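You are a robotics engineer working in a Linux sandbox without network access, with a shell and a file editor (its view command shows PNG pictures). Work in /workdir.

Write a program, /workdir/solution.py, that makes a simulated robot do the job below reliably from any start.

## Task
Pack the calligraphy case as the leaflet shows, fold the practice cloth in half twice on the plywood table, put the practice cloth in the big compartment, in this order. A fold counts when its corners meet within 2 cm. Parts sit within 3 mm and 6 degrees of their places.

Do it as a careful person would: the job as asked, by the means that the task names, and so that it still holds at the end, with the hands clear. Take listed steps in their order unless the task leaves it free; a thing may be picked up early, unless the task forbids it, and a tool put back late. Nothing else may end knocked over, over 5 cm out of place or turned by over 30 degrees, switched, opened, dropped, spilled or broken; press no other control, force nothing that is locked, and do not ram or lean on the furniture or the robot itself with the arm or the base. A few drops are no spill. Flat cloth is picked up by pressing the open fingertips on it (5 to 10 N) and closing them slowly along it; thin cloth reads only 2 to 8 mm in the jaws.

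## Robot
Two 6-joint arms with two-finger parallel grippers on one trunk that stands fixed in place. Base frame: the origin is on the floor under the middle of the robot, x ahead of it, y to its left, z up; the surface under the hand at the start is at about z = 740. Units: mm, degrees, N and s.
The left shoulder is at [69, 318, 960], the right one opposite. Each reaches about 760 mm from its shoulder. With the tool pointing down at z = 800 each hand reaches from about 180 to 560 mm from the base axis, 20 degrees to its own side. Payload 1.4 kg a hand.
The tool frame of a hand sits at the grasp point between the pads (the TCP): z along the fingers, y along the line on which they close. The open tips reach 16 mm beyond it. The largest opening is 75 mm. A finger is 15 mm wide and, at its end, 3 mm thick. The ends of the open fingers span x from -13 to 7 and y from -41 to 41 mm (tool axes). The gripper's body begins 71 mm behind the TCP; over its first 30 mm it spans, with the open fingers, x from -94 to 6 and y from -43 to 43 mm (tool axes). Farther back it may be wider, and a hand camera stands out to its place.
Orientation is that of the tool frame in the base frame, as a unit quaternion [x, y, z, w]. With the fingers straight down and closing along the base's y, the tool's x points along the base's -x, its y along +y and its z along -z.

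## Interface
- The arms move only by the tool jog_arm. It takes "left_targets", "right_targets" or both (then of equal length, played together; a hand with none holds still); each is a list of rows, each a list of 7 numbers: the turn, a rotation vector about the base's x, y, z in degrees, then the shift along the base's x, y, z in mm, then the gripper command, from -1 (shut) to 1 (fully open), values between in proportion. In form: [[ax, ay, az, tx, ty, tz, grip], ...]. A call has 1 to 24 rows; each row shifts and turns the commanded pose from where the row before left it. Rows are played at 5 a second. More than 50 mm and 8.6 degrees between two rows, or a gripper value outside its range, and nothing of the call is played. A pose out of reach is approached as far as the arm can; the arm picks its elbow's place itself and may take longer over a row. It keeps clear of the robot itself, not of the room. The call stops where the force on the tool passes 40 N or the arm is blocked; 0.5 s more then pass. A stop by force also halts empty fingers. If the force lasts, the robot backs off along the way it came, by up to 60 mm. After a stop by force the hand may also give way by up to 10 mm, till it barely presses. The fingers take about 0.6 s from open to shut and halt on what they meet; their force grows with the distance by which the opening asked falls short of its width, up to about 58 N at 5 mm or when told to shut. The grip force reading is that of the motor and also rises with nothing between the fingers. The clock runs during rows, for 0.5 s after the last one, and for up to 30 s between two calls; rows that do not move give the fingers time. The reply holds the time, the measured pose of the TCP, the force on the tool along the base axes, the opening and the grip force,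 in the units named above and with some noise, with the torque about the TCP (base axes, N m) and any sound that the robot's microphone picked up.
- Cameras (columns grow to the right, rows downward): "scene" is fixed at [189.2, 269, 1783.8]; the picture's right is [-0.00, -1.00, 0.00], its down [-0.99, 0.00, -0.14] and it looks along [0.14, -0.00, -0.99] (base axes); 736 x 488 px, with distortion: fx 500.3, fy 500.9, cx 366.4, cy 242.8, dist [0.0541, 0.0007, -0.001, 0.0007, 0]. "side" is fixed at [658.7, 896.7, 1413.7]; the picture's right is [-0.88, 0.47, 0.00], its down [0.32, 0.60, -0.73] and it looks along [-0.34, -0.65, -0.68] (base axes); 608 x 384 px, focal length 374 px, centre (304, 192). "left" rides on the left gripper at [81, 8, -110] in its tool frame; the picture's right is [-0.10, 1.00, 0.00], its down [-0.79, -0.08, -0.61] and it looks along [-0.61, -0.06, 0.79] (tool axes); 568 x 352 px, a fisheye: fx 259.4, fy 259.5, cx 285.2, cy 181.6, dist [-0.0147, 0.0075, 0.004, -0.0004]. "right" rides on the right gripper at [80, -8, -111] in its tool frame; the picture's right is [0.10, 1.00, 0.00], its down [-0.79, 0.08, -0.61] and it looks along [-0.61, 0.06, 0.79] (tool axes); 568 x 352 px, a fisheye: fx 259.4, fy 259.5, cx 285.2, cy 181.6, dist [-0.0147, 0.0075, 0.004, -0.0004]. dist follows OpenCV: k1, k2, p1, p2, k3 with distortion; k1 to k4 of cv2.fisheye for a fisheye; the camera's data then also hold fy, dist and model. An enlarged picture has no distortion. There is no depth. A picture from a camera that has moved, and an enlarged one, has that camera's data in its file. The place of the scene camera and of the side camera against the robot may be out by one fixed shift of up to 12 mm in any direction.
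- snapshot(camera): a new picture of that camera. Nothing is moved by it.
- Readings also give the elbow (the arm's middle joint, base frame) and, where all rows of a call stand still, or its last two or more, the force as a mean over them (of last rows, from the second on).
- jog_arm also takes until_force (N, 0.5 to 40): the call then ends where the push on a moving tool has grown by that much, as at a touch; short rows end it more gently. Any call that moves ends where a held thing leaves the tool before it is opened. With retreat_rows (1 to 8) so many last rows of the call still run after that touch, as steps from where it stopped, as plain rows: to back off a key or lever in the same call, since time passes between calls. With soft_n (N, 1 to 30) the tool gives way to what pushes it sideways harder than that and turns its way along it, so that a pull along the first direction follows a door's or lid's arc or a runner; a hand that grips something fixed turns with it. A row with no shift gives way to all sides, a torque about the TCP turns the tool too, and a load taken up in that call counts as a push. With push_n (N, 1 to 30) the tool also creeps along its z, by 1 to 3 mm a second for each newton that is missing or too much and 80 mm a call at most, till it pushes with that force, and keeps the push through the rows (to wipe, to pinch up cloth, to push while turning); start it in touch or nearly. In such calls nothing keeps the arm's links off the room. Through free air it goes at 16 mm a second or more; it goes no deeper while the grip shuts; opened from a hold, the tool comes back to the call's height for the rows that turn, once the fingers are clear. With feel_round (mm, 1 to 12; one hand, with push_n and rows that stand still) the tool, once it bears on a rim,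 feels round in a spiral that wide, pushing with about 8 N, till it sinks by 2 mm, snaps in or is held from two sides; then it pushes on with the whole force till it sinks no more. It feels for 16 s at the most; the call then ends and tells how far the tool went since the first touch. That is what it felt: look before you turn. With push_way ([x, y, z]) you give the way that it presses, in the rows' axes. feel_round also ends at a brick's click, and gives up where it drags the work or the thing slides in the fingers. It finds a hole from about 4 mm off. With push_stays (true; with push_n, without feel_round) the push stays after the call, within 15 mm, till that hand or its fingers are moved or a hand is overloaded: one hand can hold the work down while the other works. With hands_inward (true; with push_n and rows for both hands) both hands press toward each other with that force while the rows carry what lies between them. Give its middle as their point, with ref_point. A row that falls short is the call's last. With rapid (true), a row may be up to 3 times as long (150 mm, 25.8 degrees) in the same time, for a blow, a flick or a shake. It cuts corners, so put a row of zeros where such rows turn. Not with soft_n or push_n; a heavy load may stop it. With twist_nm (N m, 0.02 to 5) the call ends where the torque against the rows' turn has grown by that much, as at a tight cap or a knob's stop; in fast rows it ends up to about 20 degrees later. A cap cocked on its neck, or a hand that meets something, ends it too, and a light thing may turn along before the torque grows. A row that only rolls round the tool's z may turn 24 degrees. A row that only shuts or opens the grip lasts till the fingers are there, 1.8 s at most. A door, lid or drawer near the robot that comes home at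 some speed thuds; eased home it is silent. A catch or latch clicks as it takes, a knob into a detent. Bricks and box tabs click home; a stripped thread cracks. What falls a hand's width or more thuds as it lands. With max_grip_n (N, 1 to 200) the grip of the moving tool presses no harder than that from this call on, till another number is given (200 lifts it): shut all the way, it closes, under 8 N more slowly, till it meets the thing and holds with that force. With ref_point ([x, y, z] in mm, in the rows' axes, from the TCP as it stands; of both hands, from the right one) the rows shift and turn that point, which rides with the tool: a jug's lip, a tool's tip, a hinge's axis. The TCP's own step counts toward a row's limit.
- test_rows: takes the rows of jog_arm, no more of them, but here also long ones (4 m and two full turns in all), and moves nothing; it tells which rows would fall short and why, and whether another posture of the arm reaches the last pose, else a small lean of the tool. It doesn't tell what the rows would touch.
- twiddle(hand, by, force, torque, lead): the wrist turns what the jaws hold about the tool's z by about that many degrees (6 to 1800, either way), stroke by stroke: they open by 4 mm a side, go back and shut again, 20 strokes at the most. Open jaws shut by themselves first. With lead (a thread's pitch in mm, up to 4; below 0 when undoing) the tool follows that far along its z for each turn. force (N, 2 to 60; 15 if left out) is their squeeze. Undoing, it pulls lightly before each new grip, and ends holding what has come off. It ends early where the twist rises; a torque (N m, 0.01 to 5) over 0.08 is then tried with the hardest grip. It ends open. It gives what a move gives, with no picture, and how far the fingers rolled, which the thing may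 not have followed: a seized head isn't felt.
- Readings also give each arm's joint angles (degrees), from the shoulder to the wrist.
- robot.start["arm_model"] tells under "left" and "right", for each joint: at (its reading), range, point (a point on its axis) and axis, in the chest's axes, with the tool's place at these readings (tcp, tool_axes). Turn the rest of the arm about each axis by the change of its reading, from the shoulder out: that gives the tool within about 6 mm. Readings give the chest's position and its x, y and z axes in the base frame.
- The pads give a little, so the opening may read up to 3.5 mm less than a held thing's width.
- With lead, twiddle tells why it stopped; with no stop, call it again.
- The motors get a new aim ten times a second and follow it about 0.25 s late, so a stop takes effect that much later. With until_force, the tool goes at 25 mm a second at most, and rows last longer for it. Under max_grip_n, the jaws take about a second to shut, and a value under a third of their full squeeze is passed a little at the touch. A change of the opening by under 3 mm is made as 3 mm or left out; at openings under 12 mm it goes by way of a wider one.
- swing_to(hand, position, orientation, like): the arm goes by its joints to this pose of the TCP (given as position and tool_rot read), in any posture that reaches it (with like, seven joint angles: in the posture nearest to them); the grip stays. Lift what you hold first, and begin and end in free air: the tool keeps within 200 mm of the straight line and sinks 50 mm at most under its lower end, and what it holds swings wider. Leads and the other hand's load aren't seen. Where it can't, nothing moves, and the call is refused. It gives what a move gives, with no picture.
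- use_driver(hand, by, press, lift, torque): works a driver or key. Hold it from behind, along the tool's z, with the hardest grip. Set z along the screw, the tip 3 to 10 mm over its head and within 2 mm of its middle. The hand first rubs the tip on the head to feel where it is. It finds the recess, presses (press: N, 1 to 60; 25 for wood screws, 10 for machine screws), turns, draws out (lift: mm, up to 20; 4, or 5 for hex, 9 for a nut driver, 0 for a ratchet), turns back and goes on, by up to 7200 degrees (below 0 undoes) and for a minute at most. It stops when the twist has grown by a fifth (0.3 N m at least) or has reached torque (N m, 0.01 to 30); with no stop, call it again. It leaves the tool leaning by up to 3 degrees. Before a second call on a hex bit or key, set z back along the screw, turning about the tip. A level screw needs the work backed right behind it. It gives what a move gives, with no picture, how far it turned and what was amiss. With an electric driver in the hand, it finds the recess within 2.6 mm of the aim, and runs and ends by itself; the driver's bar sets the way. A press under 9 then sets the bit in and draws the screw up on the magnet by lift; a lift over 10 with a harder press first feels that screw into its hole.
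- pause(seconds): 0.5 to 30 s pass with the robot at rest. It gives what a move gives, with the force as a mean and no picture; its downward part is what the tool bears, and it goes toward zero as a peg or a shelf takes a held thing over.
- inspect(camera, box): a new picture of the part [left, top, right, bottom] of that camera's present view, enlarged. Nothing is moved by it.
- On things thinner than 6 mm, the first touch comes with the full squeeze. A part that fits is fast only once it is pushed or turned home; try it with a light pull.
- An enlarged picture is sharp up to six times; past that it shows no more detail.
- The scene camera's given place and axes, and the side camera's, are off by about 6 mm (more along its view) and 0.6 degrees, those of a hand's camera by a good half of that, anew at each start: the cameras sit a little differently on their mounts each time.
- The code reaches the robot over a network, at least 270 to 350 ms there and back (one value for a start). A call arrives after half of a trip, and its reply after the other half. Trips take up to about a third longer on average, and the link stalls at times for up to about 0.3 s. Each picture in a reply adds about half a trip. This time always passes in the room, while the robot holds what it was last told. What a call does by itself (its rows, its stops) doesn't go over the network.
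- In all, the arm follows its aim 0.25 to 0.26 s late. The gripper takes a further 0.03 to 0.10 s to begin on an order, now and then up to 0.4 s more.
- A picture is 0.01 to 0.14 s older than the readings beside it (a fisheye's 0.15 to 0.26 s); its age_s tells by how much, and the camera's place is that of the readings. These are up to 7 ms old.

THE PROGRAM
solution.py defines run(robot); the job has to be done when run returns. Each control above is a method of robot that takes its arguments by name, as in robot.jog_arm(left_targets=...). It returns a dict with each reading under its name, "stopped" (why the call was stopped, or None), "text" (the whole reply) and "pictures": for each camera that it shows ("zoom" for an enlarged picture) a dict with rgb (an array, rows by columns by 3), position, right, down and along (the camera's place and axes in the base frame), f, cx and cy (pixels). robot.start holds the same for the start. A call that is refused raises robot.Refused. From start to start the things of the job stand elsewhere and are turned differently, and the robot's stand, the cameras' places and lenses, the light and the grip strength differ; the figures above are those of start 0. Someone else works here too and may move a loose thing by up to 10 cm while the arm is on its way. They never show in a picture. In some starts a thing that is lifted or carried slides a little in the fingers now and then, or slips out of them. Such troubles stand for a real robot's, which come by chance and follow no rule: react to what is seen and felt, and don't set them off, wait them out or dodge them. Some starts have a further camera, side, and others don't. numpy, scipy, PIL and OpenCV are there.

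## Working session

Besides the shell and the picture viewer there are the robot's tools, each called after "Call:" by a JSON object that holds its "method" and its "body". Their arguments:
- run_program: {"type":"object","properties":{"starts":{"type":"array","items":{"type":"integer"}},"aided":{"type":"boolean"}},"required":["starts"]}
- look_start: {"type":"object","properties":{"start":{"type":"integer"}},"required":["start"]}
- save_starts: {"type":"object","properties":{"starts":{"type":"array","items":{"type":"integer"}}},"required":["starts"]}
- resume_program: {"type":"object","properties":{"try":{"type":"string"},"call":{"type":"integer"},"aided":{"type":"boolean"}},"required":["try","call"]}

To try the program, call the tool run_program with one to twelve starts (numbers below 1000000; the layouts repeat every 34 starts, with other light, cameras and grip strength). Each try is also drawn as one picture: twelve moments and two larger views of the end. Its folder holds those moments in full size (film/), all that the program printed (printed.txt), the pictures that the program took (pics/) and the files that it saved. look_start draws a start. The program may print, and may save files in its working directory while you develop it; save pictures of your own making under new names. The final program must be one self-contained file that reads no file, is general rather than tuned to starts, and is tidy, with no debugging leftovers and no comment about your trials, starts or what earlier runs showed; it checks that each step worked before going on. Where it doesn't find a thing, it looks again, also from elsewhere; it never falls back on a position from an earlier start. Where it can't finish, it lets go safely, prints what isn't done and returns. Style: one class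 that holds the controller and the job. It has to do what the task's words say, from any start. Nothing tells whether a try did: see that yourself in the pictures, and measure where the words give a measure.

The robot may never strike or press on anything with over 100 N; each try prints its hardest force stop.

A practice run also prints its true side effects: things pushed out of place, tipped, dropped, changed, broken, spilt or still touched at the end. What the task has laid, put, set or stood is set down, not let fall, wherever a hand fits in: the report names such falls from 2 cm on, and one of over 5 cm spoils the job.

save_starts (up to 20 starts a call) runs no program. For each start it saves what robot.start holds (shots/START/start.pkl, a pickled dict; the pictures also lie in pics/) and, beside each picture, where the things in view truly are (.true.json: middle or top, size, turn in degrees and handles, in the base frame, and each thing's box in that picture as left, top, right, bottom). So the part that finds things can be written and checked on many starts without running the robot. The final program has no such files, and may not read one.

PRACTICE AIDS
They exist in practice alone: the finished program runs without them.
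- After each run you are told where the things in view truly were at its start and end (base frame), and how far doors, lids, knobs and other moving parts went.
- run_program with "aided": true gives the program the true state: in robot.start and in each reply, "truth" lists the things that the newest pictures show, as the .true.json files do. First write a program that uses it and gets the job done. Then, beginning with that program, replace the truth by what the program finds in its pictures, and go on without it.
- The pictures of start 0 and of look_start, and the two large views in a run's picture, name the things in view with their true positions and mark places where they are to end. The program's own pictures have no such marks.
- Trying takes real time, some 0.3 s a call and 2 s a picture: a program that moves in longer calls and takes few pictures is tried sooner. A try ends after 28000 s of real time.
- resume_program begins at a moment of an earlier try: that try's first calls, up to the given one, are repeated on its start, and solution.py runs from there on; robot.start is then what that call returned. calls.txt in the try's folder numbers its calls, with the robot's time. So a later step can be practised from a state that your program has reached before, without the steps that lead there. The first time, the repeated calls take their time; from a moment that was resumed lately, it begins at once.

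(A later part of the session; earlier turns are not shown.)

View /workdir/view/a.png

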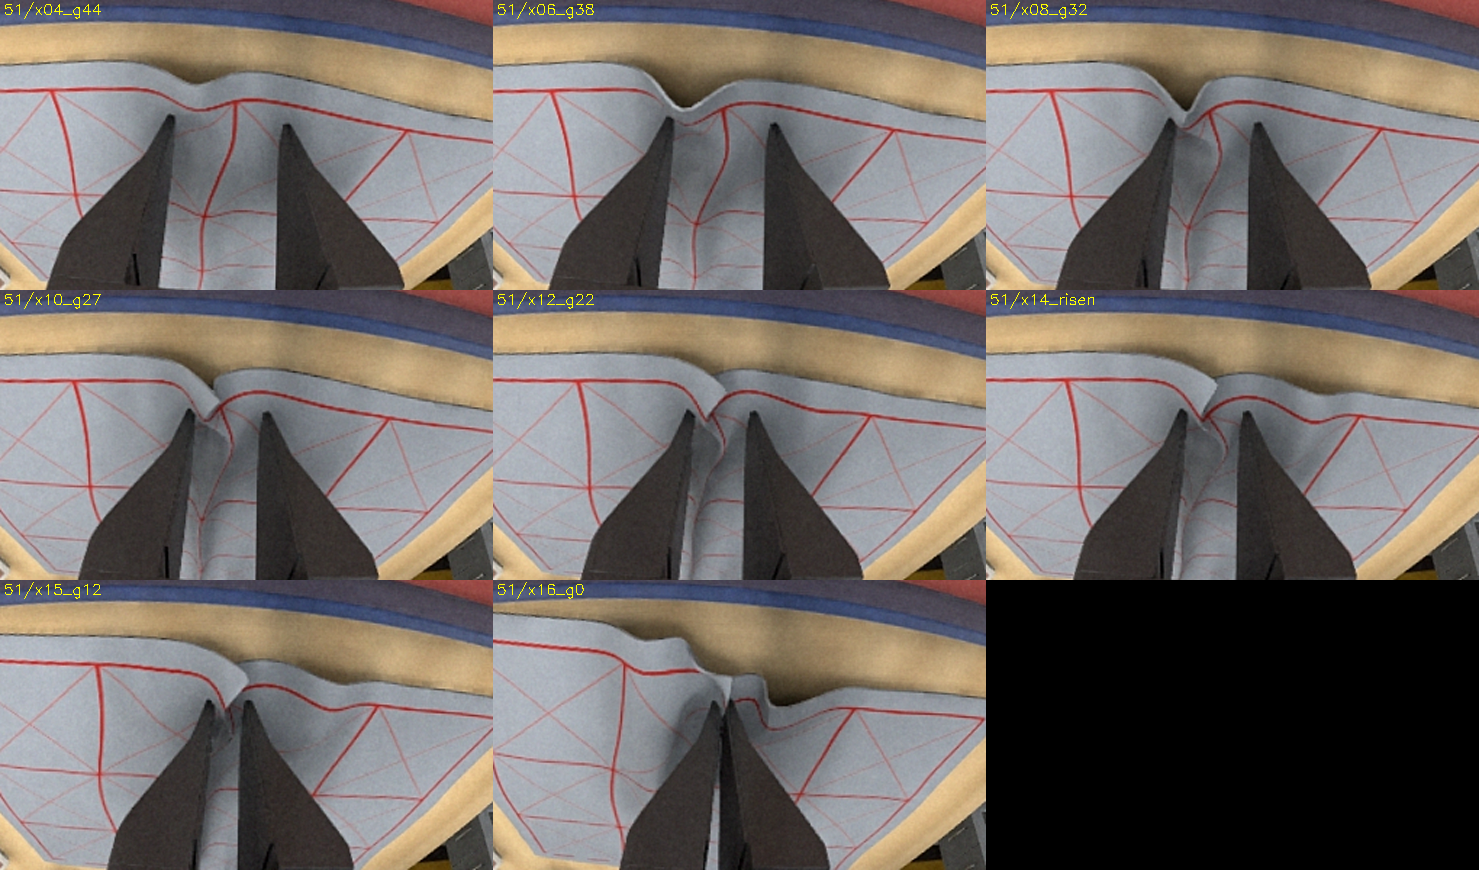

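```bash
cd /workdir; wc -l src/*; cat src/38_cloth_model.py
```

```text
   190 src/10_geometry.py
   293 src/20_vision.py
   197 src/30_things.py
    60 src/35_ground.py
   334 src/37_search.py
   148 src/38_cloth_model.py
   382 src/40_control.py
    78 src/50_find.py
   408 src/60_parts.py
   272 src/70_cloth.py
    34 src/90_run.py
  2396 total
# ------------------------------------------------------------------------------------------- cloth

CLOTH = np.array([343.0, 274.0])
PINCH_GAP, SPAN = 50.0, 220.0
SCOOP_GAP, SCOOP_ROLL = 32.0, 46.0


def fingertips(yaw, tilt):
    """The tool pose that has the lower edge of the fingertips at the origin."""
    T = hand_pose(np.zeros(3), yaw, tilt)
    return lift(5.6 * np.abs(T[..., 2, 0])) @ T @ lift(-16)


def clearance(left, right):
    """The room between the arms for each pair of tool poses, with balls standing for the links."""
    balls = []
    for hand, T in zip(SIDE, (left, right)):
        top, elbow, bend, wrist = map(origin, chain(hand, backward(hand, T))[1:5])
        arm = np.stack([top, (top + elbow) / 2, elbow, (elbow + bend) / 2, bend, wrist], -2)
        tool = apply(T, [(0, 0, 0), (-22, 0, -38), (-58, 0, -90), (-25, 0, -90), (81, 0, -110)])
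        balls.append(np.concatenate([arm, tool], -2))
    radii = np.array([70, 70, 84, 66, 80, 76, 20, 34, 50, 50, 44])
    return (norm(balls[0][:, None, :, None] - balls[1][:, None]) - radii[:, None] - radii).min((2, 3))


def skimming(T, gap, height):
    """The tool pose moved up or down so that its open fingertips are that high over the table."""
    tips = apply(T, np.c_[(*grid((-5.9, 5.3), (-gap / 2 - 3, gap / 2 + 3)), np.full(4, 16.0))])
    return lift(TABLE + height - tips[:, 2].min()) @ T


def scooping(crease, depth, roll, gap):
    """The frame between the fingertips when the lower one is that far under a crease.

    Here and below a crease runs along its frame's y, with the flaps toward x.
    """
    return crease @ shift((depth, 0, 0)) @ turn(Y, -roll) @ shift((gap / 2, 0, 0))


def laying(spine):
    """Frames of the hanging cloth's middle as it is dragged down flat.

    The flaps touch down in a nearly level sweep: a flap that is lowered onto its edge curls under.
    """
    out, up = (250, 250, 195, 160, 95, 42, 25, 0), (176, 166, 150, 128, 75, 24, 8, 5)
    return spine @ shift(np.c_[out, np.zeros(8), up]) @ turn(Y, -40)


def hoisting(start, end):
    """Frames of the cloth's middle as it is pinched, lifted till it hangs free and brought to a frame."""
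    top, steps = lift(186) @ start, np.linspace(0, 1, 5)[:-1]
    across = shift(np.outer(steps, origin(end - top))) @ top @ [twist(k * untwist(inverse(top) @ end) * (1, 1, 1, 0, 0, 0)) for k in steps]
    return np.array([start, lift(25) @ start, lift(75) @ start, *across])


def turning_over(spine, peak=46, slack=10, back=10, more=15):
    """Frames of the left fingertips as they lay their end of the spine on the other end."""
    angle = np.r_[np.arange(10, 180, 20), 180]
    late, arch = (angle / 180) ** 2, np.sin(np.radians(angle))
    return (spine @ shift(np.c_[-back * late, -more * late, 9 + 0 * late]) @ turn(Y, -SCOOP_ROLL - (peak - SCOOP_ROLL) * arch)
            @ turn(Z, -angle) @ shift(np.outer(SPAN / 2 - slack * arch, (0, 1, 0))))


def towing(crease, case, depth=6, roll=SCOOP_ROLL, gap=SCOOP_GAP):
    """Frames of the fingertips that take a crease and draw it over the wall into the compartment."""
    end, hold = case @ shift((0, 42, 5)) @ turn(Z, 90), scooping(crease, depth, roll, gap)
    far, aside, _ = origin(inverse(end) @ hold)
    out = np.r_[far - 12, np.linspace(far - 45, 100, 4), 55, 22, 7, 0]
    up = np.r_[46, np.full(4, 70), 62, 36, 18, 9]
    left = np.clip((out - 100) / (far - 112), 0, 1)
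    way = (end @ shift(np.c_[out, aside * left, up]) @ turn(Z, heading((inverse(end) @ crease)[:3, X]) * left)
           @ turn(Y, -np.interp(out, (7, 22), (32, roll))))
    return np.array([hold, lift(15) @ hold, *way])


def cloth_outline(view, table, blanked):
    """The points round the largest patch of the cloth's colour on the table."""
    low = table.min(0)
    tint = tints(plan_view(view, low, table.max(0), TABLE + 4, 1.0)) - view.white
    red, blue, bright = np.moveaxis(cv2.GaussianBlur(tint, (3, 3), 0), -1, 0)
    mask = np.uint8((red < 0.3) & (np.abs(blue - 0.07) < 0.17) & (bright > -1))
    mask *= cover(np.zeros_like(mask), table - low, 1)
    for body in blanked:
        cover(mask, shadow(view, apply(body.pose, body.shape.points), TABLE + 4) - low, 0)
    for operation in (cv2.MORPH_CLOSE, cv2.MORPH_OPEN):
        mask = cv2.morphologyEx(mask, operation, np.ones((7, 7)))
    outlines, _ = cv2.findContours(mask, cv2.RETR_EXTERNAL, cv2.CHAIN_APPROX_NONE)
    return np.float32(low + max(outlines, key=cv2.contourArea, default=np.zeros((1, 1, 2)))[:, 0, ::-1])


def cloth_shape(points):
    """The rectangle round an outline, and the outline's corners.

    The corners are indexed by their side along the rectangle's x, then y, the lower first.
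    """
    middle, _, angle = cv2.minAreaRect(points)
    frame = shift((*middle, TABLE + 1)) @ turn(Z, (angle + 45) % 90 - 45)
    points = np.c_[points, np.full(len(points), TABLE + 1)]
    flat = apply(inverse(frame), points)[:, :2]
    corners = points[[[(flat @ (x, y)).argmax() for y in (-1, 1)] for x in (-1, 1)]]
    return Record(frame=frame, size=np.ptp(flat, axis=0), corners=corners, points=points,
                  area=cv2.contourArea(np.float32(flat)))


def near_side(cloth, frame, ys):
    """The points of an outline that are lowest along a frame's x, at these places along its y."""
    flat = apply(inverse(frame), cloth.points)
    return apply(frame, [(flat[np.abs(flat[:, 1] - y) < 10, 0].min(), y, 0) for y in ys])


def crease_between(right, left):
    return shift((right + left) / 2) @ turn(Z, heading(left - right) - 90)


def cloth_tints(view, frame, xs, ys):
    """The tints on a grid in a frame's plane; NaN where the camera does not see it."""
    points = apply(frame, np.stack(np.broadcast_arrays(xs[:, None], ys, 0.0), -1))
    uv = project(view, points)
    seen = in_picture(view, uv)
    for body in riders(view):
        seen &= ~hidden(body, origin(eye_pose(view)), points.reshape(-1, 3)).reshape(seen.shape)
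    return np.where(seen[..., None], tints(sample(view.picture['rgb'], uv)) - view.white, np.nan)


def mean_seen(values, axis):
    return np.nansum(values, axis) / np.where(np.isnan(values).all(axis), np.nan, np.isfinite(values).sum(axis))


def red_lines(profile):
    """How much redder than its surroundings each place is, in a profile with steps of 0.5 mm."""
    seen, red = np.isfinite(profile) * 1.0, np.nan_to_num(profile)
    near, wide = (gaussian_filter1d(red, s) / (gaussian_filter1d(seen, s) + 1e-6) for s in (2.5, 10))
    return (near - wide) * (gaussian_filter1d(seen, 4) > 0.9)


def print_offset(view, frame, lines, gathers=(0,)):
    """Where along a frame's x the middle of the cloth is, by the red lines at these distances from it.

    The frame's y points into the cloth. A pinch has drawn the lines in by one of the gathers.
    """
    xs = np.arange(-200, 200, 0.5)
    red = red_lines(mean_seen(cloth_tints(view, frame, xs, np.arange(8, 40, 2.0))[..., 0], 1))
    offset, gather = grid(np.arange(-26, 26, 0.5), gathers)
    score = sum(np.interp(offset + side * (line - gather), xs, red) / (1 + line / 80)
                for line in lines for side in (1, -1))
    return Record(offset=offset[score.argmax()], gather=gather[score.argmax()], score=score.max())
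```

```bash
cd /workdir; cat src/70_cloth.py; cat src/90_run.py
```

```text
    # ------------------------------------------------------------------------- planning the cloth

    def keep_out(self):
        return np.maximum(self.obstacles(), widened(height_field([self.trunk]), 12))

    def postures(self, hand, tips, spin, field, last, gap):
        """The best tool poses that have the fingertips at a frame, with their costs and angles.

        Where the hand takes hold, open by gap, it has no last angles and does not roll.
        """
        tilt, roll = grid(np.arange(-45, 46, 5), [0] if last is None else np.arange(-60, 61, 5))
        T = tips @ turn(Y, roll) @ fingertips(spin, tilt)
        margin = np.minimum(self.reach_margin(hand, T), self.reach_margin(hand, lift(12) @ T))
        cost = (tilt / (10 if last is None else 20)) ** 2 + (roll / 12) ** 2 + np.maximum(0, 9 - margin)
        if last is not None:
            cost += ((tilt - last[0]) / 12) ** 2 + ((roll - last[1]) / 20) ** 2
        best = np.flatnonzero(margin > 2.5)
        best = best[cost[best].argsort()[:80]]
        points, keep_off = hand_points(0, gap + 8 if last is None else 26)
        room = (headroom(field, apply(T[best], points)) - keep_off)[:, points[:, 2] < -12].min(1, initial=99)
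        cost, best = (cost[best] + np.maximum(0, 6 - room))[room > 0], best[room > 0]
        return Record(poses=T[best], costs=cost, angles=np.c_[tilt, roll][best])

    def solo(self, hand, frames, field, spins=(90, -90), angles=None):
        """The cheapest way for a hand to hold a crease through its frames; without angles, to scoop it first."""
        best = Record(cost=np.inf)
        for spin in spins:
            plan, last = Record(cost=0, hand=hand, frames=frames, path=[]), angles
            for frame in frames:
                options = self.postures(hand, frame, spin, field, last, SCOOP_GAP)
                plan.cost += options.costs.min(initial=np.inf)
                if plan.cost >= best.cost:
                    break
                last = options.angles[options.costs.argmin()]
                plan.path.append(options.poses[options.costs.argmin()])
            best = min(best, plan, key=lambda plan: plan.cost)
        return best

    def duet(self, frames, field):
        """The cheapest way for both hands to pinch a crease and hold it through its frames."""
        best = Record(cost=np.inf)
        for spins in ((90, 90), (90, -90)):
            plan, last = Record(cost=0, frames=frames, paths={hand: [] for hand in SIDE}), [None, None]
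            for frame in frames:
                left, right = both = [
                    self.postures(hand, frame @ shift((0, SIDE[hand] * SPAN / 2, 0)), spin, field, angles, PINCH_GAP)
                    for hand, spin, angles in zip(SIDE, spins, last)]
                room = clearance(left.poses, right.poses)
                costs = np.where(room > 8, left.costs[:, None] + right.costs + np.maximum(0, 35 - room) / 2, np.inf)
                plan.cost += costs.min(initial=np.inf)
                if plan.cost >= best.cost:
                    break
                chosen = np.unravel_index(costs.argmin(), costs.shape)
                last = [options.angles[k] for options, k in zip(both, chosen)]
                for hand, options, k in zip(SIDE, both, chosen):
                    plan.paths[hand].append(options.poses[k])
            best = min(best, plan, key=lambda plan: plan.cost)
        return best

    def lies_free(self, spine, field):
        """Whether the once folded cloth would lie on bare table with its spine there."""
        points = apply(spine, np.c_[(*grid(np.linspace(-10, 185, 16), np.linspace(-150, 150, 20)), np.full(320, 3.0))])
        table = np.float32(self.table)
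        return (headroom(field, points).min() > 0
                and all(cv2.pointPolygonTest(table, tuple(point[:2]), False) > 0 for point in points))

    def plan_folds(self, cloth):
        """Choose the place for the folds, and the hands' ways through both of them."""
        hold, field, case = crease_between(*cloth.corners.mean(0)), self.keep_out(), self.case.pose
        options = []
        for x, y in zip(*grid(np.arange(250, 440, 20), (345, 365, 385))):
            spine = shift((x, case[Y, 3] + y, TABLE + 1))
            if self.lies_free(spine @ shift((-15, 0, 0)), field):
                frames = np.array([*hoisting(hold, laying(spine)[0]), *laying(spine)])
                flip = self.solo('left', turning_over(spine), field, [90], (0, 0))
                hems = apply(laying(spine)[0], [(0, -140, 0), (0, 140, 0)]) + (35, 0, -165)
                cost = (2 * flip.cost + ((x + 70 - case[X, 3]) / 40) ** 2 + (385 - y) / 20
                        + np.maximum(0, -headroom(field, hems)).max() / 4)
                options.append(Record(cost=cost + self.duet(frames[[0, -8, -1]], field).cost,
                                      flip=flip, spine=spine, frames=frames))
        for option in sorted(options, key=lambda option: option.cost):
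            plan = self.duet(option.frames, field)
            if np.isfinite(plan.cost + option.cost):
                plan.flip, plan.spine = option.flip.path, option.spine
                return plan
        raise RuntimeError('the arms cannot both reach the cloth')

    # --------------------------------------------------------------------------- handling the cloth

    def find_cloth(self, near=None):
        """Measure the cloth from above, with the arms out of the way."""
        for hand in SIDE:
            self.park(hand, 50)
        inside = near is not None and near[Y] < apply(self.case.pose, (0, 188, 0))[Y]
        blanked = [self.leaflet, *self.bodies(self.case if inside else None)]
        if near is None:
            near = origin(cloth_shape(cloth_outline(self.scene_view(), self.table, blanked)).frame)
        self.cloth = cloth_shape(cloth_outline(self.scene_view(near, 700), self.table, blanked))
        return self.cloth

    def apart(self, poses, height):
        """The hands' poses that much higher, and as much farther from each other."""
        away = unit((origin(poses['left'] - poses['right'])) * (1, 1, 0))
        return {hand: self.raised(hand, shift(SIDE[hand] * height / 2 * away) @ T, height)
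                for hand, T in poses.items()}

    def rise(self, height, pace=6):
        self.move({hand: lift(height) @ self.tool(hand) for hand in SIDE}, pace)

    def pressing(self, hand, count):
        """Commands, one a row, that bring a hand at rest to press down with its fingertips."""
        arm = self.arms[hand]
        lever, lead = levers(hand, arm.q, 16 * UP), backward(hand, arm.command) - arm.q
        wanted = (np.where(lever > 0, *LEADS) * np.minimum(np.abs(lever) / 60, 1)
                  - np.degrees(self.force * lever / 1000 / STIFFNESS))
        rows = np.arange(count)
        leads = lead + np.outer(np.minimum((rows + 1) / 3, 1), wanted - lead)
        return lift(0.3 * (rows % 2)) @ forward(hand, arm.q + leads)

    def rub(self, gap):
        """Bring the fingers of both hands slowly to a gap while their tips press down."""
        gaps = {hand: arm.gap for hand, arm in self.arms.items()}
        done = np.r_[0, 0, 0, np.linspace(0, 1, 2 + int(max(abs(now - gap) for now in gaps.values()) / 6))]
        self.send({hand: self.pressing(hand, len(done)) for hand in SIDE},
                  {hand: np.clip((now + (gap - now) * done) / 37.5 - 1, -1, 1) for hand, now in gaps.items()})

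    def set_gaps(self, gap, rows):
        """Open or shut both hands over so many rows, with the arms at rest."""
        for _ in range(3):
            if self.send({hand: np.repeat(arm.command[None], rows + 1, 0) for hand, arm in self.arms.items()},
                         {hand: np.interp(np.arange(rows + 1), (-1, rows - 1), (arm.grip, gap / 37.5 - 1))
                          for hand, arm in self.arms.items()}):
                return

    def print_under(self, hand, crease, lines, gathers=(0,)):
        """How the cloth's middle lies to a hand's fingertips, with the step that would lead there."""
        view, tool = self.hand_view(hand), self.tool(hand)
        tip = apply(tool, 16 * UP) - 5.6 * abs(tool[2, 0]) * UP
        frame = shift(tip - origin(crease)) @ crease @ turn(Z, 90 + 90 * SIDE[hand])
        found = print_offset(view, frame, lines, gathers)
        found.step = shift(found.offset * frame[:3, X])
        return found

    def straddle(self, crease, poses):
        """Press both hands' open fingertips down about the cloth's middle line, and give their poses."""
        for attempt in range(4):
            self.move({hand: [lift(14) @ T, lift(8) @ T] for hand, T in poses.items()}, 6)
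            self.move(poses, 4)
            self.send({hand: self.pressing(hand, 4) for hand in SIDE})
            found = {hand: self.print_under(hand, crease, (0, 79)) for hand in SIDE}
            if max(abs(middle.offset) for middle in found.values()) <= 2.5 or attempt == 3:
                return poses
            self.rise(10)
            poses = {hand: found[hand].step @ T for hand, T in poses.items()}

    def hover(self, poses):
        """Bring both open hands to just above their poses."""
        for hand, T in self.apart(poses, 80).items():
            self.travel(hand, T, PINCH_GAP)
            self.look(hand)
        self.move({hand: [self.raised(hand, T, 40), lift(20) @ T] for hand, T in poses.items()}, 10, learn=True)

    def pinch(self, plan):
        """Pinch up an even pleat along the cloth's middle with both hands. False if that fails.

        The fingers stop pressing before they shut, or the pleat would snap through and draw in cloth.
        """
        crease, poses = plan.frames[0], {hand: path[0] for hand, path in plan.paths.items()}
        self.hover(poses)
        poses = self.straddle(crease, poses)
        self.rub(self.stop_gap)
        self.rise(1.5, 4)
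        self.set_gaps(0, 1)
        pleats = [self.print_under(hand, crease, (79, 158), np.arange(10, 50)) for hand in SIDE]
        if self.keep and all(abs(pleat.offset) < 5 and 18 < pleat.gather < 29 for pleat in pleats):
            self.move({hand: [lift(2) @ self.tool(hand), lift(25) @ poses[hand]] for hand in SIDE}, 8)
            return True
        self.set_gaps(PINCH_GAP, 3)
        self.rise(40, 10)
        return False

    def smooth(self, crease):
        """Press both hands on one half of the cloth and draw it away from the middle till all is flat."""
        field, sides = self.keep_out(), (1, -1) if crease[X, 3] < 400 else (-1, 1)
        for side in sides:
            plan = self.duet(crease @ shift(np.outer((55, 90, 125), (side, 0, 0))), field)
            if np.isfinite(plan.cost):
                self.hover({hand: path[0] for hand, path in plan.paths.items()})
                self.move({hand: path[0] for hand, path in plan.paths.items()}, 4, press=5)
                self.move({hand: path[1:] for hand, path in plan.paths.items()}, 10, press=5)
                self.rise(30, 10)
                return

    def let_go(self, hands):
        """Open the fingers and draw them back from the cloth."""
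        self.move({hand: lift(5) @ self.tool(hand) for hand in hands}, 6)
        for hand in hands:
            self.set_gap(hand, 20, 3)
        back = {hand: lift(6) @ self.tool(hand) @ lift(-28) for hand in hands}
        clear = self.apart(back, 70) if len(hands) > 1 else {hand: self.raised(hand, T, 70) for hand, T in back.items()}
        self.move({hand: [back[hand], clear[hand]] for hand in hands}, 12)

    def scoop(self, plan, gap=SCOOP_GAP, rows=2, skim=-0.5):
        """Take a crease by its faces, one finger under it and one over it."""
        hand, way = plan.hand, unit(plan.frames[0][:3, X] * (1, 1, 0))
        T = skimming(plan.path[0], gap, skim)
        over, high, low, near, close = (shift(up * UP - back * way) @ T
                                        for back, up in ((40, 0), (36, 25), (30, 12), (26, 5), (16, 1)))
        self.travel(hand, self.raised(hand, over, 70), gap)
        self.look(hand)
        self.move({hand: [high, low, near]}, 10, learn=True)
        self.move({hand: [close, T]}, 5)
        self.set_gap(hand, 0, rows)
        return self.arms[hand].gap

    def flip(self, plan):
        self.move({'left': plan.flip[:-1]}, 12)

    force, stop_gap, keep = 10, 21, True

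    def fold(self, cloth):
        for _ in range(5):
            plan = self.plan_folds(cloth)
            if self.pinch(plan):
                break
            self.smooth(plan.frames[0])
            cloth = self.find_cloth()
        else:
            raise RuntimeError('the cloth could not be pinched up evenly')
        self.move({hand: path[2:-7] for hand, path in plan.paths.items()}, 18)
        self.note(self.robot.pause(seconds=1.5))
        self.move({hand: path[-7:] for hand, path in plan.paths.items()}, 8)
        self.let_go(['right'])
        self.park('right', 30)
        self.flip(plan)
        self.move({'left': plan.flip[-1]}, 5)
        self.let_go(['left'])
        return self.find_cloth(apply(plan.spine, (70, -70, 0)))

    def turn_round(self, quarter, angle, goal):
        """Press the left fingertips on the folded cloth, turn it by an angle and slide it to a place."""
        steps = np.linspace(0, 1, 13)
        middle = origin(quarter.frame)
        places = shift(middle + np.outer(np.minimum(2 * steps, 1), goal - middle) + 3 * UP)
        paths = [places @ turn(Z, spin + angle * steps) @ fingertips(0, 0) for spin in (-90, -75, -105, -120, -60, -135)]
        path = max(paths, key=lambda path: min(self.reach_margin('left', path).min(), 8))
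        self.travel('left', self.raised('left', path[0], 60), 75)
        self.look('left')
        self.move({'left': [lift(25) @ path[0], lift(8) @ path[0]]}, 10)
        self.move({'left': path[0]}, 3, press=5)
        self.move({'left': path[1:]}, 24, press=5)
        self.move({'left': [lift(height) @ self.tool('left') for height in (10, 50)]}, 10)
        return self.find_cloth(goal)

    def stow(self):
        """Turn the folded cloth's thick crease toward the case, and draw it in by that."""
        goal = origin(self.cloth.frame).copy()
        goal[Y] = self.case.pose[Y, 3] + 395
        self.turn_round(self.cloth, 180, goal)
        for _ in range(6):
            crease = crease_between(*near_side(self.cloth, self.cloth.frame @ turn(Z, 90), (-40, 40)))
            plan = self.solo('right', towing(crease, self.case.pose), self.keep_out())
            if 2.4 < self.scoop(plan) < 5.5:
                break
            self.set_gap('right', SCOOP_GAP, 3)
            back = shift(-30 * crease[:3, X]) @ lift(3) @ self.tool('right')
            self.move({'right': [back, self.raised('right', back, 70)]}, 10)
            self.find_cloth()
        self.move({'right': [lift(2) @ self.tool('right'), *plan.path[1:]]}, 8)
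        self.let_go(['right'])
        self.find_cloth(apply(self.case.pose, COMPARTMENT))

    # ------------------------------------------------------------------------------- the whole job

    def withdraw(self):
        """Set down whatever a hand still holds, open both and take them clear."""
        for hand, arm in self.arms.items():
            if arm.grip < 1 and arm.gap < 60:
                points = hand_points(arm.gap)[0]
                if arm.held:
                    points = np.vstack([points, apply(arm.hold, arm.held.skin)])
                room = headroom(self.obstacles(arm.held), apply(self.tool(hand), points)).min()
                if arm.held or arm.grip < -0.9:
                    self.move({hand: self.raised(hand, self.tool(hand), -max(room - 1, 0))}, 8)
                    self.release(hand, min(arm.gap + 16, 75))
        for hand in SIDE:
            self.park(hand, 50)

    def do(self):
        """Work through the steps; where one fails, let go and tell what is left."""
        steps = [('find the case and the parts', self.prepare),
                 *((f'pack the {part.name}', partial(self.pack, part)) for part in self.parts),
                 ('fold the cloth twice', lambda: self.fold(self.find_cloth())),
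                 ('put the cloth in the big compartment', self.stow)]
        try:
            while steps:
                steps[0][1]()
                steps.pop(0)
        except (RuntimeError, self.robot.Refused) as trouble:
            print(f'Stopped: {trouble}. Not done: {", ".join(name for name, _ in steps)}.')
        self.withdraw()


def run(robot):
    Job(robot).do()
```

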